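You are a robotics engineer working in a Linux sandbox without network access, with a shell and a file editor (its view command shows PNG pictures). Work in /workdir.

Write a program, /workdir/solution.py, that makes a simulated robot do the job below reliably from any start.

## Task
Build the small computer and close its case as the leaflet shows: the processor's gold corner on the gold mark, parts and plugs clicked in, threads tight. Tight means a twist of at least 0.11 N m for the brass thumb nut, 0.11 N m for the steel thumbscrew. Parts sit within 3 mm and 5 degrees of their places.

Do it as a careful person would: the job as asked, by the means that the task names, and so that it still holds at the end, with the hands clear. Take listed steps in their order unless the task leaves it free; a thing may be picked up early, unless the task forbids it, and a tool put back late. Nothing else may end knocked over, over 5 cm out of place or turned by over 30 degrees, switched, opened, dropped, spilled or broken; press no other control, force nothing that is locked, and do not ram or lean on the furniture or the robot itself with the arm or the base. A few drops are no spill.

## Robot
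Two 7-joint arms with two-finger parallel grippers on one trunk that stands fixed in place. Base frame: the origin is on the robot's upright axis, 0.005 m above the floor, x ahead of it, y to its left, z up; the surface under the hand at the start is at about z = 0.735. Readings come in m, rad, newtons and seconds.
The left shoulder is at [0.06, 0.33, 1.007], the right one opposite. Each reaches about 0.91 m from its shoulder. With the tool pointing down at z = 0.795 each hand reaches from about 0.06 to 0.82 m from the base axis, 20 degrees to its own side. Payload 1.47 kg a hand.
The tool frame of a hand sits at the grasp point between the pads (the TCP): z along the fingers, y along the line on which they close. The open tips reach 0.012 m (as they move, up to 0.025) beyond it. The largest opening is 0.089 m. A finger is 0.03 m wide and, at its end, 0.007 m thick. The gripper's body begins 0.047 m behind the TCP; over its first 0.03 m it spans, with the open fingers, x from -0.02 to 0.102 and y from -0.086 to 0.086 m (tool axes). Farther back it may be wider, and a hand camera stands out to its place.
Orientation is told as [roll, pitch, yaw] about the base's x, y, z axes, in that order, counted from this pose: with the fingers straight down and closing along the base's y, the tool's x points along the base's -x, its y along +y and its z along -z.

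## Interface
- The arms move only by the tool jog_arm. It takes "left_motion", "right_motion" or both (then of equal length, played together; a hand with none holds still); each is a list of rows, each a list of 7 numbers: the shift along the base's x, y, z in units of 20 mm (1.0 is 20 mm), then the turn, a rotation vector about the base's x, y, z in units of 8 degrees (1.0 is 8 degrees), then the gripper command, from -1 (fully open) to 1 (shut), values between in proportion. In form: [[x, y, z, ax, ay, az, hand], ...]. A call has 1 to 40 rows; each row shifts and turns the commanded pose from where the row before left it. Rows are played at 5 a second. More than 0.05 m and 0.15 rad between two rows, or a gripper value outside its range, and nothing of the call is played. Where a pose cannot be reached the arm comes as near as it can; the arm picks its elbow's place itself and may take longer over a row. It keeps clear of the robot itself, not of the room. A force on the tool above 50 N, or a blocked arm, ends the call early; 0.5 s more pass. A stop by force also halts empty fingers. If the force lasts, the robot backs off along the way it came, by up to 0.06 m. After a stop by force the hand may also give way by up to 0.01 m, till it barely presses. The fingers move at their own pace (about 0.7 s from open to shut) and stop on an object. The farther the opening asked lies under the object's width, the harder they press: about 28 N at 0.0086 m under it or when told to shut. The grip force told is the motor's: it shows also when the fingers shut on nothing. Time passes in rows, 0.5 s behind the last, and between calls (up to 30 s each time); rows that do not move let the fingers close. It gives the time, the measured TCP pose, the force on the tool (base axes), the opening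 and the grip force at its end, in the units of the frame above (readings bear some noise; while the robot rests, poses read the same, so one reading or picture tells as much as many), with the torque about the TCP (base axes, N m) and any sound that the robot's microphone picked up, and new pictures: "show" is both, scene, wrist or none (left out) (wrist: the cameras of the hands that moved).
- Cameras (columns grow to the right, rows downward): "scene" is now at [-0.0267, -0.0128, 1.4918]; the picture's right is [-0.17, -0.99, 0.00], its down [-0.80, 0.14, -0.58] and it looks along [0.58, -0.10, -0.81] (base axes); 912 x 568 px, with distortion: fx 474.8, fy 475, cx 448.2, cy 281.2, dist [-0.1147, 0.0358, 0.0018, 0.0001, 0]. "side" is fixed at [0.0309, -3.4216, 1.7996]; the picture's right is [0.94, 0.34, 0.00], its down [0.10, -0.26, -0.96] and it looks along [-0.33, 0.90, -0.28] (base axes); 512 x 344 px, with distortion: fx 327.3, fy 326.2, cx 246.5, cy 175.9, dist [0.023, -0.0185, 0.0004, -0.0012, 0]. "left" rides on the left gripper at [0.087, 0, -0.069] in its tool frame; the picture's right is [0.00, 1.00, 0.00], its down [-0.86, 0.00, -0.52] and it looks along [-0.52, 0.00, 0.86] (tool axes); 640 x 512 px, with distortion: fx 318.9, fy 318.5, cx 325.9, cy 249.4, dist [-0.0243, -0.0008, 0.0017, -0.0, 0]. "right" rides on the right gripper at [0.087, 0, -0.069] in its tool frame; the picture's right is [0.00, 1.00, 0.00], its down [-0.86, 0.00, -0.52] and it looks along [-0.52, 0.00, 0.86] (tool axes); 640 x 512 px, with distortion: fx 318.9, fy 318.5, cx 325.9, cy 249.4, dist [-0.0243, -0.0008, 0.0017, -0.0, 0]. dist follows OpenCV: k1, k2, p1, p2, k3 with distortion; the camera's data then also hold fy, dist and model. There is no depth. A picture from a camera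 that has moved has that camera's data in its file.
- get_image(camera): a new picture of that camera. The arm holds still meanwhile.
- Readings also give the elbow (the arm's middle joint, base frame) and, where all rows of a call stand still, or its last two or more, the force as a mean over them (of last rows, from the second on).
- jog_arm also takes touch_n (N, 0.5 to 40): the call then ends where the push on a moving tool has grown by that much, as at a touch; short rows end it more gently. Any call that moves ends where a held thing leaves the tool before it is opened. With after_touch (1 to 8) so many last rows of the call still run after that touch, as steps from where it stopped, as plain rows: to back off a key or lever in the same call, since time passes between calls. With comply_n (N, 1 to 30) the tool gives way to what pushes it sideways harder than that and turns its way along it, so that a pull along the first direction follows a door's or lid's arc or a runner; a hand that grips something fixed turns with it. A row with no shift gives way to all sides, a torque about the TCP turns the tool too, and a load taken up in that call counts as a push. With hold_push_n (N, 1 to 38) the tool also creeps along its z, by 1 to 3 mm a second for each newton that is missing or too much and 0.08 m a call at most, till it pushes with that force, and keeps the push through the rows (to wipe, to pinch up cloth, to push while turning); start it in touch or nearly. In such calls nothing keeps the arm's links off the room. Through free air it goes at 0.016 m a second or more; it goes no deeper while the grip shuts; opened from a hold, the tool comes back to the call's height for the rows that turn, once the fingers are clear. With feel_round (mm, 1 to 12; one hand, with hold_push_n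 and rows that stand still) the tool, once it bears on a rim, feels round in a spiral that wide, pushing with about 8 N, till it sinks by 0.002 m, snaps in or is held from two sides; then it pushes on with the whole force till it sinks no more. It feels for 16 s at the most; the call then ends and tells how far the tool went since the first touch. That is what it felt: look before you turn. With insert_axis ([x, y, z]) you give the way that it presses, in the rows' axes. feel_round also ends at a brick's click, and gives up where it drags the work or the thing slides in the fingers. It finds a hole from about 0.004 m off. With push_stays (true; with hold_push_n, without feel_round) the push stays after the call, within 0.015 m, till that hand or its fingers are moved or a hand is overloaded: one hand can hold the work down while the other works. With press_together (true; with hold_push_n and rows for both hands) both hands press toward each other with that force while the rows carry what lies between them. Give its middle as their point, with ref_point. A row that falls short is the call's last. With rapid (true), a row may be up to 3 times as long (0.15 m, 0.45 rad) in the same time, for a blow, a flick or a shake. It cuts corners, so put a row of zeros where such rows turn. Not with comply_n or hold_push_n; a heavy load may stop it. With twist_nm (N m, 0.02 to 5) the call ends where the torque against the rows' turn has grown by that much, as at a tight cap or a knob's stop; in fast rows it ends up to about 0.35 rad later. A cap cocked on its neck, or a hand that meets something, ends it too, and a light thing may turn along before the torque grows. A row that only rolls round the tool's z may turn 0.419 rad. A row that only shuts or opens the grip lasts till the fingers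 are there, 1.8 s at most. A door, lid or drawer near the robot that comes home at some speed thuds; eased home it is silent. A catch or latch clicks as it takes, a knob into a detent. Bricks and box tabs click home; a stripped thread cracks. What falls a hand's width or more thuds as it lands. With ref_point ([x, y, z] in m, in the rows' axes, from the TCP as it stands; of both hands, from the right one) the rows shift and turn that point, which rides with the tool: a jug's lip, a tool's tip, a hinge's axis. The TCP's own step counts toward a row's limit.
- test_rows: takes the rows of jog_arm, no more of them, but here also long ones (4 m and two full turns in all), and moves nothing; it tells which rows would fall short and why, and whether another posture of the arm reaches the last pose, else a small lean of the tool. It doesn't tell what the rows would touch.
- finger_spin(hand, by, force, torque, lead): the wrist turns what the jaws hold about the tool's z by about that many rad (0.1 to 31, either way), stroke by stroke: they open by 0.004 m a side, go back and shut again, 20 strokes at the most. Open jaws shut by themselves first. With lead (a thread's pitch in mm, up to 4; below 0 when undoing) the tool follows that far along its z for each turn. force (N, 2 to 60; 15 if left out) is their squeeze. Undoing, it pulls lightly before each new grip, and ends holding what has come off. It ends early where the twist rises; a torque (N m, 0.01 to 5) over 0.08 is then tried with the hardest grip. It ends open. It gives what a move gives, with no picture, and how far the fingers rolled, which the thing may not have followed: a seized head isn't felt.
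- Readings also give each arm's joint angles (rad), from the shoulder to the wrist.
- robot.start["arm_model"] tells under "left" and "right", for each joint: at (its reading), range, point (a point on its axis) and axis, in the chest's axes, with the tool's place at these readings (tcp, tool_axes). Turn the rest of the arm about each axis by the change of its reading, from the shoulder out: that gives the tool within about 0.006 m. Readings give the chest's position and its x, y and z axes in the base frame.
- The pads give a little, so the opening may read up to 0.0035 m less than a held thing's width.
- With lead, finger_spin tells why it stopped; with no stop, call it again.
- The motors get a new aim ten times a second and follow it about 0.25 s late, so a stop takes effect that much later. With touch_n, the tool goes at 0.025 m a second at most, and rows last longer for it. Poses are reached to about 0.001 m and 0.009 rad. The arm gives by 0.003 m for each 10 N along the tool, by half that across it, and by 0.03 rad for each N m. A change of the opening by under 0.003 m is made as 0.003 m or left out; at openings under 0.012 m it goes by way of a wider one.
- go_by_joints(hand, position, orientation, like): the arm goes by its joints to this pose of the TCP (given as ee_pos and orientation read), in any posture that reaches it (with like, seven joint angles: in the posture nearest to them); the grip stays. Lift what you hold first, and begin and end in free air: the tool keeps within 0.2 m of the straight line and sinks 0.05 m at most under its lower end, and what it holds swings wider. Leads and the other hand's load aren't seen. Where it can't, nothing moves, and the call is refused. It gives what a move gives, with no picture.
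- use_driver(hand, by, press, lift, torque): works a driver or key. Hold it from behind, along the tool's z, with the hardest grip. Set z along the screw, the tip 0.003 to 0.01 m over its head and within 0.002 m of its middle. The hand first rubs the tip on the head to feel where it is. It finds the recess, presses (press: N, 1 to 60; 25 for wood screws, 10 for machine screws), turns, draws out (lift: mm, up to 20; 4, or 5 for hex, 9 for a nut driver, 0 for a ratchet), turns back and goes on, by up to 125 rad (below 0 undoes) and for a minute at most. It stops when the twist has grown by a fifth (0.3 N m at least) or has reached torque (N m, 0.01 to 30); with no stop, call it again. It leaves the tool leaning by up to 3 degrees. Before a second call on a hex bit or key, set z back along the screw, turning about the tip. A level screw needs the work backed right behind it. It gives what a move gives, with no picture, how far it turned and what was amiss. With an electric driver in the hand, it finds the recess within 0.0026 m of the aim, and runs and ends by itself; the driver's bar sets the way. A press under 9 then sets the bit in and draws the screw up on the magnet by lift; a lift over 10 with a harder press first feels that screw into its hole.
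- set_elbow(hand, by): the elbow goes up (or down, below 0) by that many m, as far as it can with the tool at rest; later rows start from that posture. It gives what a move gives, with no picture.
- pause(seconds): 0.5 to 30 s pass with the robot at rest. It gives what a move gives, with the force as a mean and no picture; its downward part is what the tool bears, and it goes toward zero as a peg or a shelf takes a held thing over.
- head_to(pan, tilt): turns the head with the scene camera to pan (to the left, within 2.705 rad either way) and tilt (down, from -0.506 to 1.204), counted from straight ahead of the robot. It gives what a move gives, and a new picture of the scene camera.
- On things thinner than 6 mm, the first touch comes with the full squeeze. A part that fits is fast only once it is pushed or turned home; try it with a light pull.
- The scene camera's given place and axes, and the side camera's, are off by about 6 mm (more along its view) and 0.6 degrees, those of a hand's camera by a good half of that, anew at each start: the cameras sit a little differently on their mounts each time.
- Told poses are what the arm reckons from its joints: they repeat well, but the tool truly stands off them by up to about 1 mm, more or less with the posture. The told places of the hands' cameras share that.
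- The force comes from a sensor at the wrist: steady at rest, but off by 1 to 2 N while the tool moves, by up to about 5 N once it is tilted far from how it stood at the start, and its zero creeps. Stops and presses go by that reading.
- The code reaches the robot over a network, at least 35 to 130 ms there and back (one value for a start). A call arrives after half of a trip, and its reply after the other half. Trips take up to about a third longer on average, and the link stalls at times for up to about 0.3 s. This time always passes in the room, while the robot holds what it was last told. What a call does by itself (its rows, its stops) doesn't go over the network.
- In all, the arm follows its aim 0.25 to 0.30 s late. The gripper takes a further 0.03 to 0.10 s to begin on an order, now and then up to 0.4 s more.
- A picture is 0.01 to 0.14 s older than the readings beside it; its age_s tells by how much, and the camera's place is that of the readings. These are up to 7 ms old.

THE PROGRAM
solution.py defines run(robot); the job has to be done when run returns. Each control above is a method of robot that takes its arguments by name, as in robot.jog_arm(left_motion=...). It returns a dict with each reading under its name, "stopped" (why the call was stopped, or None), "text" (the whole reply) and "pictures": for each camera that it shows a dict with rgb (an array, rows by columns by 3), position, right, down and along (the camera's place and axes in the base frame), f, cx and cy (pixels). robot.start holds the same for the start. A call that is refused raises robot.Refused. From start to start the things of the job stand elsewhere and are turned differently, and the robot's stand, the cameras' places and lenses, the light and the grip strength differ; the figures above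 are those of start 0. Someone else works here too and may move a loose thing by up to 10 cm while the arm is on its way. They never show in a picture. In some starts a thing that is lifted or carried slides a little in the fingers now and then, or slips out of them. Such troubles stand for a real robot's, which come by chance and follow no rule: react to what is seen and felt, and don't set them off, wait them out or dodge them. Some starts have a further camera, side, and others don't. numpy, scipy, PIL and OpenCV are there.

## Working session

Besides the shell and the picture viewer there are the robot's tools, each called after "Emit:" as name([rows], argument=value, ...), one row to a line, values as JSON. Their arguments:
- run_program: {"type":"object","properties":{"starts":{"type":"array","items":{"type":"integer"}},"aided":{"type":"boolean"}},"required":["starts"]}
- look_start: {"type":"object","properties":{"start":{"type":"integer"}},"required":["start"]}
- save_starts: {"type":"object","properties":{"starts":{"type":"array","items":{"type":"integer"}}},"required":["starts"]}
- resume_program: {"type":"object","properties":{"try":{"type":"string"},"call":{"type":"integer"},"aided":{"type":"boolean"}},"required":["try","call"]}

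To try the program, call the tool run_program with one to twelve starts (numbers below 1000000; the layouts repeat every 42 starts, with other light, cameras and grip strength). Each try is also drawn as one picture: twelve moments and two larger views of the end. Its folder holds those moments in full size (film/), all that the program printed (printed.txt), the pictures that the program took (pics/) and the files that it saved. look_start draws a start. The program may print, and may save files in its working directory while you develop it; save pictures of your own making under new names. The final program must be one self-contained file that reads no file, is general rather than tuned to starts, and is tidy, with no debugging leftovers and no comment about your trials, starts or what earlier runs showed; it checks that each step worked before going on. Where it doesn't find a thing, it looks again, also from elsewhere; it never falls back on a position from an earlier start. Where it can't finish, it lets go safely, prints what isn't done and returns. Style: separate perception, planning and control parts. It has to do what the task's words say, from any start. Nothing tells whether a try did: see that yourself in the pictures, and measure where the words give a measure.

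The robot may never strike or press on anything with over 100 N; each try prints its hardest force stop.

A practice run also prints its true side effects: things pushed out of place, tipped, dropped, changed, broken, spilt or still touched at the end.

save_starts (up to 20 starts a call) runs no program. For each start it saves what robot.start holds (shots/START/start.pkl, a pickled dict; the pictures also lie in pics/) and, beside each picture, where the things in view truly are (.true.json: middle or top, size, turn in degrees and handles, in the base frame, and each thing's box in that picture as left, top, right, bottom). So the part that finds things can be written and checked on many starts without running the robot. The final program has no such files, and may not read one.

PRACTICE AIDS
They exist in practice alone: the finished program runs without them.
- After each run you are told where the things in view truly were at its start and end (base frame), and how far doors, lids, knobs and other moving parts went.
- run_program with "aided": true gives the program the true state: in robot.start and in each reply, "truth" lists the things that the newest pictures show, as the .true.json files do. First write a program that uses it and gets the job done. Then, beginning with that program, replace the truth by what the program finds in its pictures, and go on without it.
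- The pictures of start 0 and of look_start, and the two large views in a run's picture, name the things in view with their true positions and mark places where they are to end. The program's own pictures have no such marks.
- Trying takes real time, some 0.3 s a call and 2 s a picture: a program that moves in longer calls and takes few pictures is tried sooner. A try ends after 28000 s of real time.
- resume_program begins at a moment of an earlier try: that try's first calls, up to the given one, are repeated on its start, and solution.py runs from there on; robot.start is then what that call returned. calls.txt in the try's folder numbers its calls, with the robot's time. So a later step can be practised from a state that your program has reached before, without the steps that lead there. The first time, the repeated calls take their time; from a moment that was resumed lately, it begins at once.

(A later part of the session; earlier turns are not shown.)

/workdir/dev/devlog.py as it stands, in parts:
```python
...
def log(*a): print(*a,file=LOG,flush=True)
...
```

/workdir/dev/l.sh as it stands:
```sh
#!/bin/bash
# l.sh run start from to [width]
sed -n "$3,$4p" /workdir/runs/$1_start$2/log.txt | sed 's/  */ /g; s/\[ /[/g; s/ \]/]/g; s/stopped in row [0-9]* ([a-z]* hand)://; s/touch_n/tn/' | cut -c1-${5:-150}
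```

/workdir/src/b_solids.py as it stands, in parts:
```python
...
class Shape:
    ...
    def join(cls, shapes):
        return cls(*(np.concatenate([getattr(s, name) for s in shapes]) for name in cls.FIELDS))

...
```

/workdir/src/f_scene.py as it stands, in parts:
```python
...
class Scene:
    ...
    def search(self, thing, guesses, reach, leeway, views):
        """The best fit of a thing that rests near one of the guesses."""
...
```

```bash
cd /workdir && cat > dev/felt.py <<'E'
import sys,glob,re
name=sys.argv[2]
for f in sorted(glob.glob('/workdir/runs/%s_*/log.txt'%sys.argv[1])):
    on=False; rows=[]; last=None
    for l in open(f):
        if l.startswith('PART'):
            on=name in l
            if on: rows.append('\n   ')
        if not on: continue
        m=re.search(r'(over seat|down\?|wiggled \S+|FELT|started|RESULT).*?\[(.*?)\]',l)
        if m:
            v=[float(x) for x in m[2].split()]
            if m[1]=='RESULT':
                rows.append('n%s'%last); last=None
            elif m[1]=='over seat': rows.append('o(%.1f,%.1f|%.0f,%.0f)'%(v[0],v[1],v[3],v[4]))
            else: rows.append('%s%.1f'%({'d':'d','w':'w','F':'F','s':'s'}[m[1][0]],v[2]))
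        m=re.search(r'stroke (\d+) .*?F \[(.*?)\]',l)
        if m:
            last=m[1]
            if m[1]=='3': rows.append('f(%s)'%','.join('%.0f'%float(x) for x in m[2].split()))
        if l.startswith('FAILED'): rows.append('X')
    print(f.split('/')[-2][-2:],' '.join(rows)[5:])
E
python3 dev/felt.py 018 thumbscrew; python3 dev/felt.py 018 'thumb nut'
```

```text
22 o(0.4,0.7|1,-6) o(-0.5,-0.3|-0,-0) d7.6 w6.6 d6.6 w3.7 F3.7 s4.4 f(2,-4,0) n24 
    o(-1.1,0.5|0,1) d6.9 w4.5 F4.5 s4.2 f(-2,4,0) n24
23 
24 o(-0.1,0.1|0,1) d8.0 w6.6 d6.6 w3.7 F3.7 s3.2 f(-2,-4,-1) n24 
    o(1.2,0.9|0,-1) d11.3 w11.3 w11.5 w9.2 d9.2 w9.1 X 
    o(1.0,0.2|-0,-1) d10.0 w10.0 w9.9 w6.2 F6.2 s5.6 f(-1,1,3) n25
25 o(-0.3,-0.4|0,-0) d8.0 w5.6 F6.3 s4.1 f(-6,1,-0) n25 
    o(1.1,0.3|1,-6) o(-0.2,0.0|0,0) d6.1 F6.1 s3.2 f(-5,1,1) n24
26 
27 o(1.4,0.7|-0,-1) d8.8 w6.8 d6.5 w4.0 F4.0 s4.0 f(1,-2,1) n24 
    o(-1.6,-0.1|-0,-0) d6.3 w6.3 w3.7 F3.7 s3.5 f(-5,1,2) n24
28 o(-1.4,-0.2|-0,1) d6.4 w4.3 F4.3 s3.9 f(-3,-1,2) n24 
    o(-1.8,0.1|-0,1) d7.7 w6.6 d6.6 w6.6 w6.6 w6.6 X 
    o(-0.6,-0.4|0,-1) d6.5 w6.5 w6.4 w3.6 F3.6 s3.4 f(-3,4,2) n24
29 
30 o(-0.1,0.1|0,-4) o(0.5,-0.4|-0,-1) d3.9 F3.9 s3.7 f(-1,-2,-0) n24 
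    o(0.4,-0.1|-0,2) d8.0 w6.3 F6.3 s6.5 f(-8,-0,4) n60 X 
    X 
    X 
    X 
    X 
    X 
    X 
    X 
    X 
    X
31 o(-0.2,-0.6|0,1) d7.7 w4.6 F4.3 s2.6 f(-8,-4,2) n24 
    X 
    o(-1.1,0.6|-0,-1) d7.9 w6.5 d6.5 w6.4 w6.4 w3.8 F3.8 s3.6 f(-2,2,-1) n23
22 o(-3.6,-2.6|-3,4) o(1.8,0.5|0,-2) d11.6 w11.3 w11.2 w10.7 w10.1 X 
    o(1.9,0.4|1,-1) d10.9 w11.0 w11.1 w9.4 d3.7 F3.7 s3.7 f(-0,0,-0) n24 
    o(-0.6,1.1|2,-4) o(-0.1,0.1|1,-1) d5.1 F5.1 s5.4 f(0,3,0) n24
23 o(-1.8,0.2|-0,1) d4.6 F4.6 s4.0 f(-0,-3,0) n24 
    X 
    o(1.6,0.4|1,-1) d4.8 F4.8 s4.7 f(0,-1,-0) n24
24 X 
    X 
    X 
    o(-0.1,-0.1|-1,1) d4.6 F4.6 s4.3 f(-0,2,1) n24 
    X 
    X 
    X 
    X 
    X 
    X 
    o(-1.0,-0.3|0,-0) d5.8 F5.8 s5.5 f(3,-3,-1) n24
25 o(-2.6,-1.4|-2,4) o(-0.7,0.1|0,0) d9.8 w6.9 d3.9 F3.9 s3.4 f(-3,-4,0) n24 
    o(-1.3,-1.2|-1,-0) d5.2 F5.2 s4.8 f(-1,0,0) n24
26 X 
    o(-0.7,-0.6|-0,1) d4.2 F4.2 s4.2 f(2,-0,1) n24 
    X 
    X 
    X 
    X 
    X 
    o(-1.0,0.2|1,0) d4.5 F4.5 s4.2 f(-6,0,2) n24
27 o(-1.5,-2.0|-2,3) o(2.1,0.7|2,-4) o(0.2,0.9|1,3) d4.7 F4.7 s4.5 f(0,1,-0) n24 
    o(2.4,-0.7|-1,-8) o(-4.5,-4.4|-6,4) o(1.0,-0.6|-1,-1) d4.5 F4.5 s4.2 f(0,4,1) n24
28 o(-2.6,-1.2|-3,1) d11.8 w9.0 d4.7 F4.7 s4.7 f(-4,2,3) n24 
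    o(3.1,-0.4|2,-1) o(0.8,0.6|0,-0) d4.7 F4.7 s4.2 f(-0,-0,1) n24
29 
30 o(-3.6,-1.4|-1,4) o(0.8,1.1|-0,-0) d4.3 F4.3 s3.7 f(-1,-2,-0) n24 
    o(2.8,0.8|1,-1) d9.4 w6.9 d3.2 F3.2 s2.8 f(2,-1,0) n24
31 X 
    X 
    o(-1.4,-0.1|1,0) d4.7 F4.7 s4.2 f(0,0,-0) n24 
    o(1.4,-0.5|0,-0) d4.6 F4.6 s4.2 f(0,0,0) n24
```

```bash
cd /workdir && awk 'NR>2076' runs/018_start30/log.txt | grep -v "^ *#\|swept" | sed 's/  */ /g; s/\[ /[/g; s/right thumbscrew//' | head -60 | cut -c1-130; grep -i "screw" runs/018_start30/printed.txt | head
```

```text
PART  cpu 224
 at home  s0.12 c0.43 n105 [1.56 2.73 1.52 -0.9 0.65 -0. ]
 spots [([258, 145], 0.32), ([241, 429], 0.3), ([281, -237], 0.25), ([277, -180], 0.23), ([650, -74], 0.18), ([744, 156], 0.14), (
search  (0.19 s0.22 c0.78 n66 [742. 159.]) (0.11 s0.26 c0.83 n31 [252. 157.]) (0.03 s0.13 c0.95 n12 [266. -105.])
search  (0.20 s0.41 c0.85 n33 [650. -75.]) (0.08 s0.19 c0.83 n29 [232. 425.])
search  (0.15 s0.44 c0.88 n24 [648. -72.])
search  (0.30 s0.27 c0.80 n176 [616. -33.])
search  (0.41 s0.39 c0.76 n141 [622. -30.])
search  (0.30 s0.30 c0.71 n172 [620. -33.])
 settle  0.39 0.39 [0.01 0.04 0.02 0.25 0. -0.13] [-0.14 -0.16 0.02 -0.58 0.42 -0.15]
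 spots [([412, 448], 0.21), ([843, 155], 0.19), ([226, 636], 0.16), ([230, 579], 0.15), ([228, 600], 0.15), ([234, 510], 0.15), ([
search  (0.14 s0.12 c0.86 n82 [224. 509.]) (0.10 s0.15 c0.88 n48 [220. 574.]) (0.07 s0.11 c0.88 n42 [217. 633.])
search  (0.19 s0.28 c0.87 n48 [225. 513.]) (0.13 s0.31 c0.88 n29 [222. 583.]) (0.06 s0.17 c0.89 n25 [221. 646.])
search  (0.10 s0.10 c0.87 n74 [225. 508.]) (0.08 s0.13 c0.88 n42 [218. 636.]) (0.04 s0.08 c0.88 n37 [220. 598.])
search  (0.29 s0.27 c0.79 n318 [615. -33.])
search  (0.35 s0.33 c0.76 n281 [623. -30.])
search  (0.33 s0.31 c0.75 n311 [620. -33.])
 settle  0.27 0.28 [-0.01 0.46 0.15 1.59 -0.01 0.14] [0.87 -0.87 0.82 -3.26 -5.29 0.22]
 spots [([412, 448], 0.21), ([843, 155], 0.19), ([226, 636], 0.16), ([230, 579], 0.15), ([228, 600], 0.15), ([234, 510], 0.15), ([
search  (0.14 s0.12 c0.86 n82 [224. 509.]) (0.10 s0.15 c0.88 n48 [220. 574.]) (0.07 s0.11 c0.88 n42 [217. 633.])
search  (0.19 s0.28 c0.87 n48 [225. 513.]) (0.13 s0.31 c0.88 n29 [222. 583.]) (0.06 s0.17 c0.89 n25 [221. 646.])
search  (0.10 s0.10 c0.87 n74 [225. 508.]) (0.08 s0.13 c0.88 n42 [218. 636.]) (0.04 s0.08 c0.88 n37 [220. 598.])
search  (0.27 s0.26 c0.73 n279 [617. -35.])
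search  (0.38 s0.35 c0.77 n308 [623. -30.])
search  (0.32 s0.31 c0.74 n374 [620. -33.])
 settle  0.35 0.35 [0.01 -0.13 0.03 -0.55 0.01 0.27] [-0.64 -0.2 0.32 -1.1 1.36 -0.3 ]
 pick left 13 cost 6.72 width 18.0 open 35.9 [619.3 -32.8 893.1 -178.9 -26. -132.6]
 follow  near 0.28 far 0.27 c 0.79 n 84 moved [0.5 0.43 -0.13 1.65 0.49 2.98]
 spots [([241, 432], 0.28), ([281, -249], 0.22), ([284, -300], 0.22), ([838, -63], 0.2), ([800, -30], 0.19), ([278, -192], 0.19), 
search  (0.21 s0.21 c0.82 n70 [742. 165.]) (0.07 s0.46 c0.88 n10 [256. 168.])
search  (0.14 s0.21 c0.66 n57 [275. -310.]) (0.07 s0.42 c0.87 n11 [250. 176.])
search  (0.19 s0.18 c0.79 n162 [736. 160.]) (0.00 s0.00 c0.84 n0 [247. 179.])
search  (0.28 s0.24 c0.85 n209 [618. -35.])
search  (0.30 s0.25 c0.86 n246 [618. -35.])
search  (0.35 s0.33 c0.76 n270 [620. -33.])
 settle  0.26 0.29 [-0.18 2.61 -0.42 8.37 0.22 -2.1 ] [-3.27 -0.02 -0.2 0.69 5.82 0.15]
 spots [([476, 476], 0.18), ([234, 498], 0.17), ([230, 576], 0.17), ([233, 519], 0.17), ([226, 636], 0.17), ([228, 606], 0.17), ([
search  (0.15 s0.25 c0.85 n43 [224. 495.]) (0.11 s0.19 c0.88 n40 [222. 596.]) (0.09 s0.13 c0.88 n47 [218. 623.])
search  (0.18 s0.28 c0.85 n44 [227. 500.]) (0.10 s0.23 c0.88 n31 [223. 572.]) (0.08 s0.20 c0.88 n28 [221. 611.])
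search  (0.09 s0.08 c0.81 n82 [284. -475.]) (0.07 s0.10 c0.88 n52 [217. 646.]) (0.07 s0.10 c0.84 n49 [226. 495.])
search  (0.29 s0.27 c0.80 n330 [623. -30.])
search  (0.30 s0.29 c0.75 n275 [617. -29.])
search  (0.29 s0.27 c0.74 n347 [620. -34.])
 settle  0.27 0.28 [-0. -0.23 -0.08 -0.64 0. -0.03] [-0.37 -0.8 0.05 -2.23 0.3 0.07]
 spots [([476, 476], 0.18), ([234, 498], 0.17), ([230, 576], 0.17), ([233, 519], 0.17), ([226, 636], 0.17), ([228, 606], 0.17), ([
search  (0.15 s0.25 c0.85 n43 [224. 495.]) (0.11 s0.19 c0.88 n40 [222. 596.]) (0.09 s0.13 c0.88 n47 [218. 623.])
search  (0.18 s0.28 c0.85 n44 [227. 500.]) (0.10 s0.23 c0.88 n31 [223. 572.]) (0.08 s0.20 c0.88 n28 [221. 611.])
search  (0.09 s0.08 c0.81 n82 [284. -475.]) (0.07 s0.10 c0.88 n52 [217. 646.]) (0.07 s0.10 c0.84 n49 [226. 495.])
search  (0.28 s0.25 c0.81 n369 [625. -31.])
search  (0.28 s0.27 c0.75 n305 [617. -30.])
search  (0.27 s0.26 c0.75 n378 [620. -33.])
 settle  0.26 0.26 [0. -0.33 0.07 -1.44 -0. -0.13] [0.12 0.01 0.07 -0.42 0.22 0.03]
 pick left 17 cost 3.58 width 3.5 open 21.4 [640.2 -22.9 894.8 179.9 5.3 -152.7]
 follow  near 0.43 far 0.43 c 0.67 n 98 moved [-1.22 -0.22 -0.44 -1.85 3.39 0.93]
FAILED <run_path>.Failed: the fingers missed it
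PART  cpu 322
 spots [([241, 435], 0.29), ([281, -246], 0.24), ([260, 157], 0.22), ([279, -204], 0.2), ([647, -81], 0.17), ([744, 156], 0.14), (
search  (0.11 s0.12 c0.79 n66 [742. 159.]) (0.06 s0.25 c0.96 n16 [267. -102.]) (0.05 s0.19 c0.85 n18 [242. 402.])
search  (0.18 s0.42 c0.76 n32 [646. -80.]) (0.08 s0.58 c0.75 n10 [231. 428.]) (0.06 s0.38 c0.82 n12 [251. 173.])
search  (0.15 s0.14 c0.76 n114 [736. 158.]) (0.14 s0.41 c0.74 n26 [644. -80.]) (0.09 s0.15 c0.96 n39 [263. -99.])
Gave up, as the fingers have no room to take the right thumbscrew.
Not done: right thumbscrew.
```

```bash
cd /workdir && cat > dev/q.sh <<'E'
#!/bin/bash
# q.sh run start from to [width]: without calls and sweeps
sed -n "$3,$4p" /workdir/runs/$1_start$2/log.txt | grep -v "^ *#\|swept\|spots\|stroke\|anchor" | sed 's/  */ /g; s/\[ /[/g; s/ \]/]/g; s/<run_path>.Failed: //' | cut -c1-${5:-130}
E
chmod +x dev/q.sh; dev/l.sh 018 26 1092 1112 170; echo; dev/q.sh 018 31 600 800 | grep -v pressed
```

```text
 #781 t=1631.2 R jog p [410.2 7. 787.6] err [-0. -0.1 0.7] F [0.7 -0.3 1.3] w 14.8 {'hardest press of base, trunk or arm so far': '40 N'}
 #782 t=1633.0 R jog p [410.4 6.4 827.8] err [0.1 -0.6 0.9] F [0.6 -0.4 1.2] w 14.8 {'hardest press of base, trunk or arm so far': '40 N'}
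 anchor 0.50 1066 [-0.48 1.17 0.35 -0.04 0.09 -0.04] 0.64 866 [-2.5 -0.1 -0.24 0.04 0.1 0.01]
 follow clock cell near 0.83 far 0.83 c 0.41 n 88 moved [-0.12 -0.7 -0.17 0. 0.02 -0.18]
 RESULT clock cell [0.01 0.7 -0.17 0. -0.02 -0.18]
 #785 t=1637.0 L go_ p [400.1 340.8 1130.1] err [0.1 0.8 0.1] F [-0.5 -0.9 -1.1] w 0.0 {'hardest press of base, trunk or arm so far': '40 N'}
PART heat sink cpu 275
 pick right 0 cost 0.06 width 32.0 open 49.9 [318.5 199.9 768.1 180. 0. 132.]
 #786 t=1638.7 R jog p [411.6 6.2 867.7] err [-0.3 -1.1 0.7] F [0.8 -0.3 1.] w 14.8 {'hardest press of base, trunk or arm so far': '40 N'}
 #787 t=1639.9 R jog p [411.5 6.4 867.9] err [-0.4 -0.9 0.9] F [0.5 -0.1 1.1] w 50.0 {'hardest press of base, trunk or arm so far': '40 N'}
 #788 t=1644.7 R go_ p [318.2 200.3 823.2] err [-0.3 0.4 0.] F [0.7 -0.4 1.1] w 50.0 {'hardest press of base, trunk or arm so far': '40 N'}
 follow heat sink near 0.64 far 0.64 c 0.78 n 687 moved [0.07 0.22 0.43 0.02 -0.03 -0.09]
 #790 t=1645.8 R jog p [318.4 200.4 804.] err [-0.1 0.3 0.4] F [0.8 -0.2 1.4] w 50.0 {'hardest press of base, trunk or arm so far': '40 N'}
 #791 t=1648.5 R jog {'tn': 6} p [318.7 200.3 768.9] err [0.1 0.1 0.3] F [0.6 -0.4 1.4] w 50.0 {'hardest press of base, trunk or arm so far': '40 N'}
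 #792 t=1650.0 R jog p [318.7 200.3 768.8] err [0.1 0.1 0.2] F [0.8 -0.3 1.5] w 32.0 {'hardest press of base, trunk or arm so far': '40 N'}
 #793 t=1652.1 R jog {'tn': 14} p [318.6 199.9 798.9] err [0. -0.3 0.3] F [0.7 -0.2 0.9] w 32.0 {'hardest press of base, trunk or arm so far': '40 N'}
 seat cost 0.03 open 49.9 [445.3 55.2 785.3 -180. 0.1 171.]
 #794 t=1654.0 R go_ p [388.3 133.5 890.6] err [-1.2 1.5 -1.9] F [0.7 -0.7 1.6] w 0.0 stopped (right hand): the held thing left the tool {'heard': 'thud', 'hardest press 
 #795 t=1658.4 R jog p [389.1 131.9 892.4] err [-0.4 -0.1 -0.1] F [0.5 -0.5 1.5] w 0.0 {'hardest press of base, trunk or arm so far': '40 N'}
 #796 t=1659.8 R go_ p [445.3 54.9 847.1] err [0.1 -0.2 0.5] F [0.5 -0.3 1.6] w 0.0 {'hardest press of base, trunk or arm so far': '40 N'}
 #797 t=1661.1 R jog p [445.5 55.1 796.3] err [0.2 -0.1 -0.3] F [0.6 -0.4 1.2] w 0.0 {'hardest press of base, trunk or arm so far': '40 N'}

 FELT clock cell [-0.21 0.3 -0.07 0.41 -0.07 0.63]
 follow clock cell near 0.87 far 0.86 c 0.49 n 84 moved [-0.03 -0.6 -0.1 -0.07 -0.51 0.13]
 RESULT clock cell [0.14 -0.6 -0.1 -0. -0.52 0.13]
PART heat sink cpu 117
 pick right 4 cost 4.54 width 32.0 open 49.9 [362.3 214.1 775.5 180. 14. -58.]
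 follow heat sink near 0.85 far 0.85 c 0.79 n 137 moved [-0.9 -0.38 -0.72 -0.04 -0.02 -1.36]
 follow heat sink near 0.67 far 0.69 c 0.77 n 228 moved [-2.01 -0.07 0.19 0.77 0.02 0.9]
 set aside [392.9 272.9 775.4 180. 14. -59.4]
search heat sink (0.62 s0.59 c0.75 n431 [392. 277.]) (0.15 s0.27 c0.24 n133 [250. -135.]) (0.01 s0.03 c0.17 n323 [460. 533.])
search heat sink (0.78 s0.71 c0.80 n125 [393. 275.])
search heat sink
 settle heat sink 0.72 0.59 [0.01 -0.02 0. -0. -0. 0.1] [-0.24 0.35 2.75 1.76 -6.89 -0.1]
 pick left 4 cost 4.54 width 32.0 open 49.9 [395.2 276.4 774.5 180. 14. 30.6]
 follow heat sink near 0.60 far 0.64 c 0.57 n 161 moved [-1.34 0.67 0.2 -0.01 -0. 0.06]
 follow heat sink near 0.63 far 0.61 c 0.60 n 216 moved [-1.89 -0.34 1.24 -0.25 0.74 -0.2]
 set aside [392.9 272.9 775.8 180. 14. 30.7]
search heat sink (0.67 s0.62 c0.78 n419 [393. 270.]) (0.14 s0.26 c0.26 n158 [250. -137.])
search heat sink (0.80 s0.72 c0.80 n124 [393. 271.])
search heat sink
 settle heat sink 0.74 0.67 [0.01 -0.02 0. 0. 0. -0.1] [0.21 -0.37 3.06 -1.85 6.28 0.3]
 pick left 4 cost 4.55 width 32.0 open 49.9 [394.9 272.6 775.5 180. -14. -148.7]
 follow heat sink near 0.55 far 0.56 c 0.62 n 127 moved [-0.77 1.4 -0.25 0. -0. -1.31]
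 follow heat sink near 0.64 far 0.64 c 0.57 n 213 moved [0.59 -0.07 0.33 -0.3 -0.08 0.2]
 hand over 1 cost 3.00 + 1.26 [512.6 193.8 957.8 172.4 82.8 47.4] [488.3 159.3 959.3 -97.1 -1.2 -34.8]
 follow heat sink near 0.14 far 0.14 c 0.48 n 645 moved [-1.88 -2.54 -0.01 0.46 -0.9 -0.54]
 seat cost 0.02 open 49.9 [482.4 109.7 795.8 180. 0. 172.4]
REFUSED right go_by_joints [1.51 0.93 -0.96 2.14 -0.21 -1.23 2.32] {'hand': array('right', dtype='<U5'), 'position': array([0.58, 
REFUSED right go_by_joints [1.24 1.04 -1.24 0.96 -2.06 -0.91 2.48] {'hand': array('right', dtype='<U5'), 'position': array([0.48, 
FAILED the right arm was stopped on its way
PART heat sink cpu 144
 seat cost 0.02 open 49.9 [482.4 109.7 795.8 180. 0. 172.4]
REFUSED right go_by_joints [1.01 1.3 -1.67 0.54 -1.64 -0.62 1.95] {'hand': array('right', dtype='<U5'), 'position': array([0.73, -
 watch 
 follow heat sink near 0.16 far 0.14 c 0.79 n 1001 moved [-0.68 0.55 0.51 0.29 1.77 -0.29]
 over seat [-0.55 0.19 10.64 -0.06 0.15 -0.08]
 down? [-0.33 0.01 3.04 -0.06 0.15 -0.08]
 wiggled 0.6 [0.41 0.32 0.44 0.17 0.03 -0.08] [0.08 -0.05 -0.01]
 FELT heat sink [0.52 0.5 -0.06 0.06 0.32 0.04]
 follow heat sink near 0.15 far 0.15 c 0.78 n 1094 moved [1.13 -0.31 -1.45 -0.34 1.2 -0.04]
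 follow heat sink near 0.22 far 0.19 c 0.45 n 1064 moved [-1.03 -0.15 -0.16 -0.11 0.24 0.17]
 RESULT heat sink [1.04 0.3 -0.16 0.14 -0.22 0.17]
 top at [0.03 0.12 -0.53 -0.1 -0.01 0.07]
FAILED the heat sink is not fast in its seat
PART heat sink cpu 147
 at home heat sink s0.20 c0.36 n420 [-0.05 -0.03 -0.9 -0.42 0.11 0.21]
search heat sink (0.08 s0.16 c0.21 n199 [239. -314.]) (0.07 s0.12 c0.32 n484 [249. -148.]) (0.04 s0.06 c0.31 n228 [527. 453.])
search heat sink (0.13 s0.22 c0.31 n244 [250. -145.])
search heat sink (0.11 s0.17 c0.33 n245 [249. -148.]) (0.09 s0.18 c0.23 n184 [234. -313.]) (0.02 s0.07 c0.30 n39 [528. 452.])
search heat sink (0.09 s0.17 c0.24 n204 [236. -300.])
search heat sink (0.14 s0.29 c0.17 n420 [436. 67.]) (0.14 s0.28 c0.18 n378 [448. 138.]) (0.13 s0.27 c0.18 n395 [442. 96.])
search heat sink (0.49 s0.75 c0.36 n117 [482. 109.]) (0.27 s0.57 c0.18 n113 [451. 137.]) (0.09 s0.19 c0.16 n316 [397. 14.])
 settle heat sink 0.76 0.81 [0. 0.03 -0. -0. -0. -0.01] [-0.03 -0.08 0.42 -2.56 1.65 -0.11]
```

```bash
cd /workdir && ls runs/018_start31 | grep "f_.*heat" | tr '\n' ' '; python3 dev/fits.py 018_start31 heat size=230 cols=6 dots=0 pad=15; dev/q.sh 018 31 800 900 | grep -v pressed | head -30
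```

```text
f_444_heat-sink.pkl f_449_heat-sink.pkl f_465_heat-sink.pkl f_470_heat-sink.pkl f_485_heat-sink.pkl f_490_heat-sink.pkl f_497_heat-sink.pkl f_515_heat-sink.pkl f_537_heat-sink.pkl f_541_heat-sink.pkl f_566_heat-sink.pkl f_571_heat-sink.pkl f_588_heat-sink.pkl f_593_heat-sink.pkl f_599_heat-sink.pkl f_614_heat-sink.pkl f_635_heat-sink.pkl  settle heat sink 0.76 0.81 [0. 0.03 -0. -0. -0. -0.01] [-0.03 -0.08 0.42 -2.56 1.65 -0.11]
 pick left 4 cost 4.41 width 32.0 open 49.9 [481.4 110. 793.2 -177.7 0. -97.7]
 follow heat sink near 0.84 far 0.84 c 0.44 n 128 moved [-0.44 0.44 -0.11 3.59 1.22 0.29]
 follow heat sink near 0.64 far 0.64 c 0.75 n 213 moved [-1.61 0.44 0.42 -0.23 1. 0.35]
 set aside [422.4 269.1 777.1 -179.4 3.4 -97.5]
search heat sink (0.15 s0.25 c0.29 n426 [424. 270.]) (0.05 s0.10 c0.18 n309 [440. 499.]) (0.01 s0.02 c0.20 n392 [476. 517.])
search heat sink (0.45 s0.77 c0.29 n128 [424. 270.])
search heat sink
 settle heat sink 0.77 0.80 [-0.1 -0.02 0.02 0. 0. -0.03] [-1.29 -0.04 1.47 0.12 0.54 -0.12]
 pick left 4 cost 4.28 width 32.0 open 49.9 [423.5 270.5 775.8 -180. 0. -97.5]
 follow heat sink near 0.75 far 0.75 c 0.74 n 157 moved [-0.08 0.18 -0.19 0.01 -0. 0.13]
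 follow heat sink near 0.63 far 0.64 c 0.77 n 214 moved [0.45 -0. -0.9 -0.23 2. -0.37]
 hand over 0 cost 3.01 + 1.17 [501.3 196.5 956.5 90. 9.6 -1.] [501.5 155.2 956.5 89.7 80. -179.3]
 follow heat sink near 0.23 far 0.23 c 0.53 n 576 moved [-1.46 -0.04 -0.54 -0.57 -2.75 0.5]
 seat cost 0.02 open 49.9 [482. 109.9 795.9 180. -0.1 172.4]
 watch 
 follow heat sink near 0.18 far 0.21 c 0.72 n 1019 moved [0.2 0.16 2.42 0.2 2.97 0.08]
 over seat [0.48 -0.58 10.76 0.1 -0.19 -0.25]
 down? [0.22 0.71 3.87 0.1 -0.19 -0.19]
 wiggled 0.6 [-0.18 -1.13 3.76 -0.08 0.21 0.21] [0.08 0.09 -0.02]
 wiggled 1.2 [1.74 -0.9 2.06 0.1 -0.19 0.15] [0.09 -0.12 -0.02]
 FELT heat sink [1.93 -1.17 1.26 0.27 -0.08 0.15]
 follow heat sink near 0.21 far 0.21 c 0.64 n 1053 moved [-0.49 -0.21 1.69 1.01 -2.47 -0.42]
 RESULT heat sink [0. 0. 0. 0. 0. 0.]
```

View /tmp/m.png

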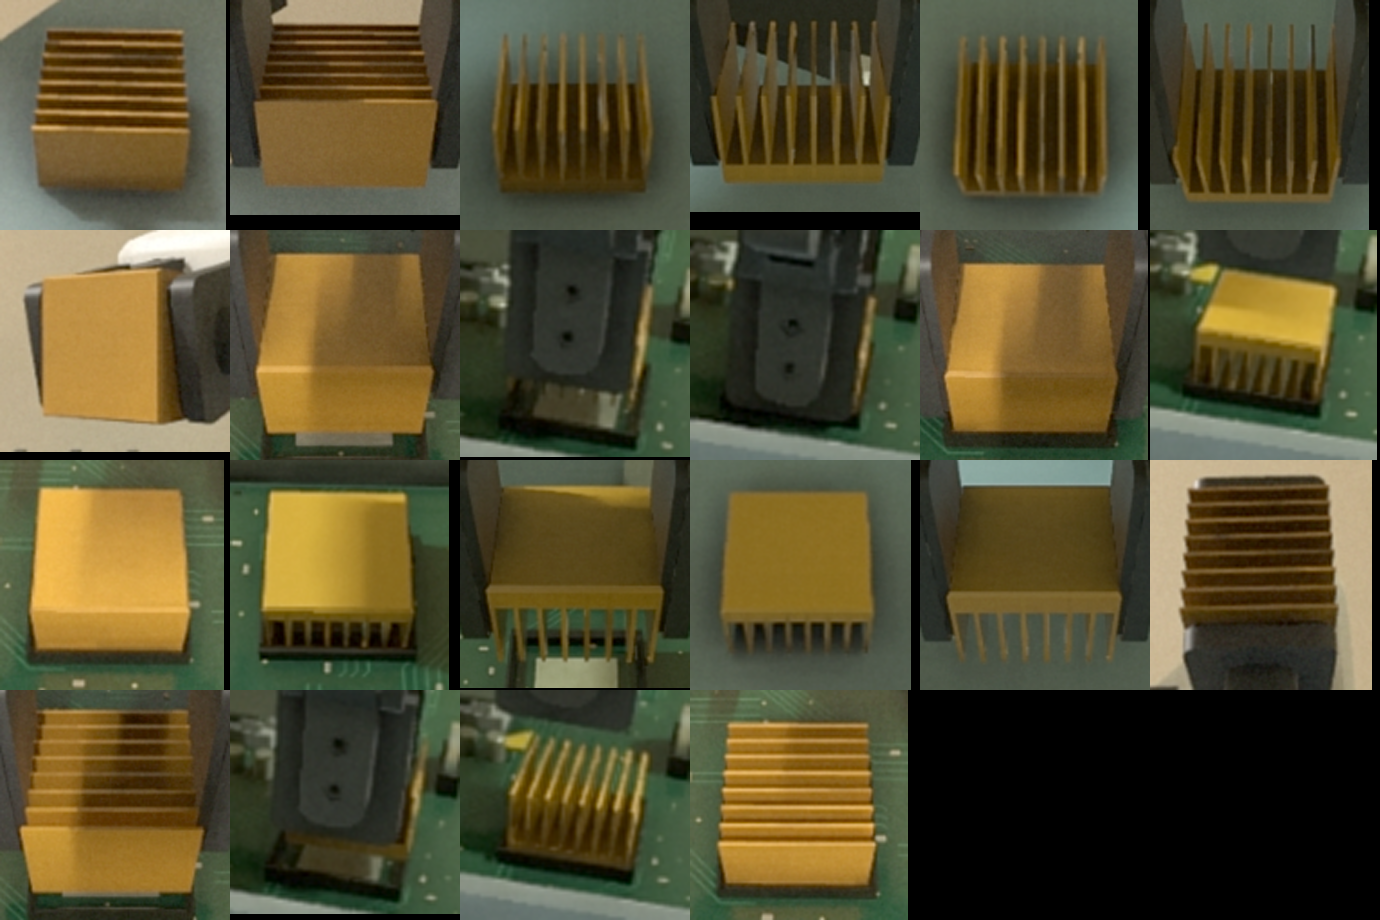

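```bash
cd /workdir && ls runs/018_start31 | grep -v "^[fv]_" ; ls runs/018_start31/film | head -30; ls runs | grep -v start | head; cat src/d_vision.py src/e_detect.py
```

```text
cal.pkl
calls.txt
film
film.png
found.pkl
known.pkl
known_start.pkl
log.txt
pics
printed.txt
solution.py
00_0s.png
01_52s.png
02_145s.png
03_279s.png
04_450s.png
05_687s.png
06_995s.png
07_1226s.png
08_1515s.png
09_1962s.png
10_2420s.png
11_2868s.png
# ======================================================================================
# Perception: pictures, and fitting shapes to the edges in them
# ======================================================================================

LUMA = np.array([0.3, 0.5, 0.2], np.float32)


class View:
    """A picture of a hand's camera. `mount` is that camera's calibrated error, shared by its views."""

    def __init__(self, picture, mount, blinds):
        self.rgb = np.ascontiguousarray(picture["rgb"], np.uint8)
        axes = np.array([picture["right"], picture["down"], picture["along"]]).T
        self.told = pose(Rotation.from_matrix(axes).as_matrix(), picture["position"])
        self.K = np.array([[picture["f"], 0, picture["cx"]], [0, picture.get("fy", picture["f"]), picture["cy"]], [0, 0, 1]])
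        self.dist = np.array(picture.get("dist", np.zeros(5)), float)
        self.mount, self.blinds = mount, blinds
        self.touch = None  # where the finger tips were, if they touched the board meanwhile

    @classmethod
    def imagined(cls, T):
        """A blank view from a camera pose, for telling what would be in sight."""
        blank = dict(zip(("right", "down", "along", "position"), T[:3].T), rgb=np.zeros((512, 640, 3), np.uint8), f=320, cx=320, cy=256)
        return cls(blank, np.eye(4), FLOOR[:0])

    @property
    def T(self):
        return self.told @ self.mount

    @property
    def eye(self):
        return self.T[:3, 3]

    def correct(self, change):
        self.told, self.blinds = change @ self.told, self.blinds.at(change)

    def project(self, points):
        local = apply(inverse(self.T), points)
        x, y = np.moveaxis(np.clip(local[..., :2] / np.maximum(local[..., 2:], 1e-4), -1.6, 1.6), -1, 0)
        k1, k2, p1, p2 = self.dist[:4]
        r2 = x * x + y * y
        bulge = 1 + k1 * r2 + k2 * r2 * r2
        return np.stack([self.K[0, 0] * (x * bulge + 2 * p1 * x * y + p2 * (r2 + 2 * x * x)) + self.K[0, 2],
                         self.K[1, 1] * (y * bulge + p1 * (r2 + 2 * y * y) + 2 * p2 * x * y) + self.K[1, 2]], -1)

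    def shows(self, pixels, border=3):
        return np.all((pixels >= border) & (pixels < np.array(self.rgb.shape[1::-1]) - 1 - border), -1)

    def sample(self, pixels):
        """Colours at a two-dimensional array of pixels."""
        low, high = np.maximum(pixels.min((0, 1)) - 3, 0).astype(int), (pixels.max((0, 1)) + 4).astype(int)
        smooth = cv2.GaussianBlur(self.rgb[low[1]:high[1], low[0]:high[0]].astype(np.float32), (0, 0), 0.6)
        return cv2.remap(smooth, (pixels - low).astype(np.float32), None, cv2.INTER_LINEAR, borderMode=cv2.BORDER_REPLICATE)


class Edges:
    """The edges of a placed shape that one view shows, with the change of colour expected across each."""
    STEP = 0.5

    def __init__(self, view, shape, scenery, spacing):
        eye, focal = view.eye, view.K[0, 0]
        points, tangents, owners = shape.outline(eye, spacing / focal)
        keep = view.shows(view.project(points)) & (np.abs(np.sum(unit(points - eye) * tangents, 1)) < 0.95)
        points, tangents, owners = points[keep], tangents[keep], owners[keep]
        depth = np.linalg.norm(points - eye, axis=1)
        rays = unit(points - eye)
        across = unit(np.cross(rays, tangents))
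        world = Shape.join([shape, scenery, view.blinds])
        distance, index, normal = (a.reshape(2, len(points), *a.shape[1:]) for a in
                                   world.cast(eye, np.concatenate([rays + s * across / focal for s in (-0.2, 0.2)])))
        colour = world.colour[index] * (0.62 + 0.38 * normal[..., 2:])
        contrast = 2 * (colour[1] - colour[0]) / (colour.sum(0) + 40) * (index.min(0) >= 0)[:, None]
        keep = ((distance.min(0) > depth * (1 - 3 / focal)) & (index == owners).any(0)
                & ((np.abs(contrast).max(1) > 0.15) | (np.sum(normal[0] * normal[1], 1) < 0.5)))
        self.view, self.points, self.owners, self.contrast = view, points[keep], owners[keep], contrast[keep]
        self.inward = np.diff((index[:, keep] < len(shape)).astype(int), axis=0)[0]
        self.pixels = view.project(self.points)
        self.along = unit(view.project(self.points + tangents[keep] * 1e-4) - self.pixels)
        self.normal = self.along[:, ::-1] * (1, -1)
        gain = np.sum((view.project(self.points + across[keep] * 1e-4) - self.pixels) * self.normal, 1) / 1e-4
        self.normal *= np.sign(gain)[:, None]
        self.pull = across[keep] * np.abs(gain)[:, None]
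        self.weight = np.clip(np.abs(self.contrast).max(1) / 0.6, 0.35, 1)

    def jacobian(self, T):
        """Pixels that each edge moves across itself for a shift and turn of the shape in its own frame."""
        pull = self.pull @ T[:3, :3]
        return np.c_[pull, np.cross(apply(inverse(T), self.points), pull)]

    def response(self, reach):
        """How much the picture looks like each edge at offsets of up to `reach` pixels across it."""
        count = int(reach / self.STEP) + 1
        if not len(self.points):
            return np.zeros((0, 2 * count - 1), np.float32)
        line = self.pixels[:, None] + self.normal[:, None] * (np.arange(-count, count + 1) * self.STEP)[:, None]
        profile = self.view.sample(np.concatenate([line + s * self.along[:, None] for s in (-1, 0, 1)], 1))
        profile = profile.reshape(len(line), 3, -1, 3).mean(1)
        slope = (profile[:, 2:] - profile[:, :-2]) / (profile.mean(1, keepdims=True) + 20)
        light, expected = slope @ LUMA, self.contrast @ LUMA
        light = np.where(np.abs(expected)[:, None] > 0.55, np.maximum(light * np.sign(expected)[:, None], 0), 0.7 * np.abs(light))
        tint = self.contrast - self.contrast.mean(1, keepdims=True)
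        tint /= np.maximum(np.linalg.norm(tint, axis=1, keepdims=True), 0.25)
        return np.maximum(light + np.einsum("nsc,nc->ns", slope, tint), 0).astype(np.float32)


def twisted(T, twist):
    return rigid(T @ pose(turn(twist[3:])[:3, :3], twist[:3]))


def twist_between(A, B):
    D = inverse(A) @ B
    return np.r_[D[:3, 3], rotvec_of(D)]


def freedom(T, shifts, turns, frame=None):
    """How far a pose may be off (mm along, degrees about a frame's axes), as twists in its own frame."""
    local = inverse(T) @ (shift(*T[:3, 3]) if frame is None else frame)
    axes, origin = local[:3, :3].T, local[:3, 3]
    twists = np.block([[axes, np.zeros((3, 3))], [np.cross(origin, axes), axes]])
    sizes = np.r_[np.broadcast_to(shifts, 3) * MM, np.broadcast_to(turns, 3) * DEG]
    return (twists * sizes[:, None])[sizes > 0]


def peaks(response):
    """Offsets (pixels) and strengths (0 to 1) of the local maxima in rows of edge responses."""
    before, here, after = response[:, :-2], response[:, 1:-1], response[:, 2:]
    is_peak = (here > before) & (here >= after)
    nudge = np.clip((after - before) / (2 * np.maximum(2 * here - before - after, 1e-6)), -0.5, 0.5)
    offsets = (np.arange(here.shape[1]) - here.shape[1] // 2 + nudge) * Edges.STEP
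    return offsets, is_peak * here ** 2 / (here ** 2 + 0.05 ** 2)


@dataclass
class Fit:
    """A fitted pose; support is the share of the expected edges that the pictures show in place."""
    T: np.ndarray
    support: float = 0.0
    count: int = 0
    covariance: np.ndarray = None
    colour: float = 0.0
    doubts: int = 0

    @property
    def merit(self):
        return self.support * (0.3 + self.colour) * min(1, self.count / 80) * 0.85 ** self.doubts


def search_edges(edges, T, free, tries):
    """The offsets (in units of the freedom, up to two) at which the edges best meet the pictures."""
    J = np.concatenate([e.jacobian(T) for e in edges]) @ free.T
    weight = np.concatenate([e.weight for e in edges])
    sway = np.sqrt(np.mean(J ** 2, 0))
    reach = float(np.clip(2.2 * np.linalg.norm(J, axis=1).max(), 4, 45))
    response = np.concatenate([e.response(reach) for e in edges])
    thin = slice(None, None, 1 + len(J) // 400)
    J, weight, response = J[thin].astype(np.float32), weight[thin].astype(np.float32), response[thin]
    response = response / (response + 0.08)
    response -= 0.6 * ndimage.uniform_filter1d(response, 17, axis=1)
    rows, random = np.arange(len(J)) * response.shape[1], np.random.default_rng(0)
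    offsets = np.vstack([np.zeros(len(free)), random.uniform(-2, 2, (2500, len(free)))])
    mesh = (np.prod(np.maximum(4 * sway, 1)) / len(offsets)) ** (1 / max(1, np.sum(4 * sway > 1)))
    for blur in (max(mesh, 1), max(mesh / 2, 0.7), max(mesh / 4, 0.4)):
        table = ndimage.maximum_filter1d(response, 1 + 2 * int(blur), axis=1).ravel()
        cells = np.clip(offsets.astype(np.float32) @ J.T / Edges.STEP + response.shape[1] / 2, 0, response.shape[1] - 1)
        ranked, best = offsets[np.argsort(-(table[cells.astype(np.int32) + rows] @ weight))[:200]], []
        while len(ranked) and len(best) < 6:
            best.append(ranked[0])
            ranked = ranked[np.linalg.norm((ranked - ranked[0]) * sway, axis=1) > max(1.2, blur)]
        scatter = random.normal(size=(150 * len(best), len(free))) * np.minimum(0.7 * blur / (sway + 1e-6), 0.7)
        offsets = np.vstack([best, np.clip(np.repeat(best, 150, 0) + scatter, -2.3, 2.3)])
    return best[:tries]


def settle_edges(edges, T, free, offset, reach):
    """Robust least squares from an offset: the step to take, the support and the step's covariance."""
    J = np.concatenate([e.jacobian(T) for e in edges]) @ free.T
    weight = np.concatenate([e.weight for e in edges])
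    places, strength = peaks(np.concatenate([e.response(reach) for e in edges]))
    step, rows = np.zeros(len(free)), np.arange(len(J))
    for width in np.geomspace(reach / 2.5, 0.6, 6):
        pull = strength / (1 + ((places - (J @ step)[:, None]) / width) ** 2) ** 2
        nearest = pull.argmax(1)
        weighted = J.T * (pull[rows, nearest] * weight) * 2
        information = weighted @ J + np.eye(len(free))
        step = np.linalg.solve(information, weighted @ places[rows, nearest] - offset)
    met = strength * np.exp(-((places - (J @ step)[:, None]) / 0.9) ** 4)
    return step, met.max(1) @ weight / weight.sum(), np.linalg.inv(information)


def fit_shape(shape, guess, free, views, scenery, spacing=4.0, tries=1):
    """The pose near a guess, within the given freedom, at which the shape's edges meet the pictures."""
    def edges_at(offset):
        T = twisted(guess, offset @ free)
        edges = [Edges(view, shape.at(T), scenery, spacing) for view in views]
        return T, edges, sum(len(e.points) for e in edges)

    best = Fit(guess)
    T, edges, count = edges_at(np.zeros(len(free)))
    if count < 10:
        return best
    for offset in search_edges(edges, T, free, tries) if tries else [np.zeros(len(free))]:
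        for reach in (5, 3):
            T, edges, count = edges_at(offset)
            if count < 10:
                break
            step, support, covariance = settle_edges(edges, T, free, offset, reach)
            offset = offset + step
        else:
            if support > best.support:
                best = Fit(twisted(guess, offset @ free), support, count, free.T @ covariance @ free)
    return best
def likeness(rgb, colour):
    """How well pixels agree with a colour (0 to 1), allowing for shade and a colour cast."""
    apart = np.log((np.asarray(rgb, np.float32) + 15) / (np.asarray(colour, np.float32) + 15))
    shade = apart @ LUMA
    leeway = (0.04 + 0.4 * np.var(np.log(np.add(colour, 15)), -1)).astype(np.float32)
    return np.exp(-((apart * apart) @ LUMA - shade * shade) / leeway - ((shade + 0.15) / 0.75) ** 2)


def kinship(rgb, shape):
    """How much more pixels look like a shape than like the bench."""
    return np.max([likeness(rgb, colour) for colour in np.unique(shape.colour[shape.hard], axis=0)], 0) - likeness(rgb, BENCH_BLUE)


def colour_agreement(placed, views, scenery):
    """How well the pictures show a placed shape's colours where it should be in sight."""
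    random = np.random.default_rng(0)
    volume = np.prod(placed.half + MM, 1)
    solids = random.choice(len(placed), 80, p=volume / volume.sum())
    points = placed.centre[solids] + np.einsum("nij,nj->ni", placed.R[solids], placed.half[solids] * random.uniform(-0.8, 0.8, (80, 3)))
    agreement = [np.zeros(1)]
    for view in views:
        index, pixels = Shape.join([placed, scenery, view.blinds]).cast(view.eye, unit(points - view.eye))[1], view.project(points)
        seen = view.shows(pixels) & (index >= 0) & (index < len(placed))
        if seen.any():
            agreement.append(likeness(view.sample(pixels[None, seen])[0], placed.colour[index[seen]]))
    return np.concatenate(agreement).mean()


def clearest_views(views, placed, scenery, count=4):
    """The views that show the most of a placed shape."""
    corners = placed.bounds().corners()
    points = 0.6 * corners + 0.4 * corners.mean(0)

    def worth(view):
        depth = np.linalg.norm(points - view.eye, axis=1)
        free = Shape.join([scenery, view.blinds]).cast(view.eye, unit(points - view.eye))[0] > depth - 0.01
        return np.mean(free * view.shows(view.project(points)) / depth)

    ranked = sorted(((worth(view), i) for i, view in enumerate(views)), reverse=True)
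    return [views[i] for value, i in ranked[:count] if value > 0]


def colour_spots(shape, radius, grid, views, hiding, count):
    """The points of an even, level grid at which a round patch of a shape's colours stands out most from the bench."""
    total, weight = np.zeros((2, *grid.shape[:2]))
    for view in views:
        clear = np.ones(view.rgb.shape[:2], np.uint8)
        for corners in Shape.join([view.blinds, hiding]).corners().reshape(-1, 8, 3):
            if np.mean(apply(inverse(view.T), corners)[:, 2]) > 0.012:
                cv2.fillConvexPoly(clear, cv2.convexHull(view.project(corners).astype(np.int32)), 0)
        pixels = view.project(grid).astype(np.float32)
        seen = cv2.remap(cv2.erode(clear, np.ones((3, 3))), pixels, None, cv2.INTER_NEAREST) > 0
        rgb, steep = cv2.remap(view.rgb, pixels, None, cv2.INTER_LINEAR)[seen], unit(view.eye - grid[seen])[:, 2] ** 8
        total[seen] += steep * kinship(rgb, shape)
        weight[seen] += steep
    cells = radius / np.linalg.norm(grid[0, 1] - grid[0, 0])
    value, seen = total / (weight + 1e-6), (weight > 1e-4).astype(float)
    around = ndimage.uniform_filter(value, int(6 * cells)) / (ndimage.uniform_filter(seen, int(6 * cells)) + 1e-6)
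    score = ndimage.gaussian_filter((value - around) * seen, 0.6 * cells, mode="constant")
    is_peak = (score == ndimage.maximum_filter(score, int(3 * cells))) & (score > 0.05)
    log("  spots", [((p[:2] * 1e3).astype(int).tolist(), round(s, 2)) for s, p in sorted(zip(score[is_peak], grid[is_peak]), key=lambda a: -a[0])[:count]])  #DEV
    return grid[is_peak][np.argsort(-score[is_peak])[:count]]


def edge_field(rgb, shape, blur):
    """For each pixel: the doubled direction across the edge there, and the way toward a shape's colours."""
    logs = np.log(rgb.astype(np.float32) + 15)
    dx, dy = (cv2.Sobel(logs, cv2.CV_32F, *order, scale=1 / 8) for order in ((1, 0), (0, 1)))
    xx, yy, xy = (cv2.GaussianBlur(product @ LUMA, (0, 0), 0.6) for product in (dx * dx, dy * dy, dx * dy))
    energy = xx + yy + 0.06 ** 2
    directions = np.dstack([(xx - yy) / energy, 2 * xy / energy, *np.gradient(4 * kinship(rgb, shape))[::-1]]).astype(np.float32)
    return cv2.GaussianBlur(directions, (0, 0), blur) - cv2.GaussianBlur(directions, (0, 0), 4 * blur)


def sweep(shape, guess, reach, leeway, views, scenery):
    """The best score and pose among all level shifts (up to reach) and turns (up to leeway degrees) of a shape."""
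    placed = shape.at(guess)
    middle, radius = placed.bounds().centre[0], np.linalg.norm(placed.bounds().half[0, :2])
    chosen = clearest_views(views, placed, scenery, 4 if radius > 0.1 else 2)
    pixel = min((np.linalg.norm(view.eye - middle) / view.K[0, 0] for view in chosen), default=MM)
    step = max(1.5 * pixel, reach / 25, min(radius / 15, 0.003))
    ticks = np.linspace(-reach, reach, 1 + 2 * int(np.ceil(reach / step)))
    offsets, placed = np.array([(x, y, 0) for x in ticks for y in ticks]), placed[placed.radius > radius / 25]
    fields, best = [], (0.0, guess)
    for view in chosen:
        around = np.maximum(view.project(middle + Shape.CORNERS * (placed.bounds().radius[0] + reach + 5 * step)), 0).astype(int)
        window = np.s_[around[:, 1].min():around[:, 1].max() + 9, around[:, 0].min():around[:, 0].max() + 9]
        fields.append(np.zeros((*view.rgb.shape[:2], 4), np.float32))
        fields[-1][window] = edge_field(view.rgb[window], shape, 0.4 * step / pixel)
    for heading in np.arange(15 - leeway, leeway, 30) * DEG:
        turned = shift(*middle) @ turn(Z * heading) @ shift(*-middle)
        edges = [Edges(view, placed.at(turned), scenery, 2 + 0.15 * radius / pixel) for view in chosen]
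        edges = [(e, field) for e, field in zip(edges, fields) if len(e.points)]
        count = int(np.ceil(30 * DEG * radius / step / 1.2))
        for angle in ((np.arange(count) + 0.5) / count - 0.5) * 30 * DEG:
            further, score = shift(*middle) @ turn(Z * angle) @ shift(*-middle), np.zeros(len(offsets))
            for e, field in edges:
                pixels = e.view.project(offsets[:, None] + apply(further, e.points)).astype(np.float32)
                across = np.arctan2(e.normal[:, 1], e.normal[:, 0]) - angle
                expected = np.c_[e.weight * np.cos(2 * across), e.weight * np.sin(2 * across),
                                 e.inward * np.cos(across), e.inward * np.sin(across)].astype(np.float32)
                score += cv2.remap(field, pixels, None, cv2.INTER_LINEAR).reshape(len(offsets), -1) @ expected.ravel()
            score /= 20 + sum(e.weight.sum() for e, _ in edges)
            if score.max() > best[0]:
                best = score.max(), shift(*offsets[score.argmax()]) @ further @ turned @ guess
    return sweep(shape, best[1], 0.025, 15, views, scenery) if reach > 0.08 else best


def fan_likeness(T, view, scenery):
    """How well a view shows the fan's four struts and its seven twisted blades where a pose has them."""
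    eye = apply(inverse(T), view.eye) / MM - 30 * Z
    side = np.sign(eye[0])
    angle, radius = np.meshgrid(np.linspace(0, 2 * np.pi, 112, endpoint=False), np.arange(14.5, 27, 1.5))
    face = np.dstack([np.full_like(angle, 12.5 * side), radius * np.cos(angle), radius * np.sin(angle)])
    points = apply(T, (face + 30 * Z) * MM)
    solid = Shape.join([FAN.at(T), scenery, view.blinds]).cast(view.eye, unit(points - view.eye).reshape(-1, 3))[1].reshape(angle.shape)
    seen = (solid > 0) & (solid < len(FAN)) & view.shows(view.project(points))
    x, y, z = (eye + np.multiply.outer((np.linspace(-9, 7.5, 12) - eye[0]) / (12.5 * side - eye[0]), face - eye)).transpose(3, 1, 2, 0)
    out = np.hypot(y, z) - 20
    clear = seen & (out.min(2) > -7) & (np.abs(face[..., 1:]).min(2) > 3.5)
    if clear.sum() < 50:
        return 0.0
    red, _, blue = np.log(view.sample(view.project(points)) + 15).transpose(2, 0, 1)
    struts = np.mean(((red - ndimage.uniform_filter1d(red, 16, axis=1, mode="wrap") - 0.3) * seen)[:, ::28]) * side
    swirl = np.unwrap(np.arctan2(z, y)) / DEG - 1.4 - (2.37 - 0.059 * out + 0.024 * x) * x + (1.11 + 0.168 * out) * out
    on_blade = np.any((np.diff(swirl // (360 / 7)) != 0) & (out[..., 1:] < 7.2), 2)[clear]
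    tint = (blue - red)[clear] - (blue - red)[clear].mean()
    return unit(eye)[0] ** 2 * (struts + on_blade @ np.tanh(tint / (tint.std() + 0.01)) / seen.size)


def gold_likeness(T, view, scenery):
    """How yellow a view is where a pose has the processor's gold corner."""
    points = apply(T, np.array([(-16, 16, 4.8), (-13, 16, 4.8), (-16, 13, 4.8)]) * MM)
    solid = Shape.join([PROCESSOR.at(T), scenery, view.blinds]).cast(view.eye, unit(points - view.eye))[1]
    if not np.all((solid == 1) & view.shows(view.project(points))):
        return 0.0
    red, green, blue = view.sample(view.project(points)[None]).mean((0, 1))
    return max(0, min(red, green) - blue) / np.linalg.norm(points[0] - view.eye)
```

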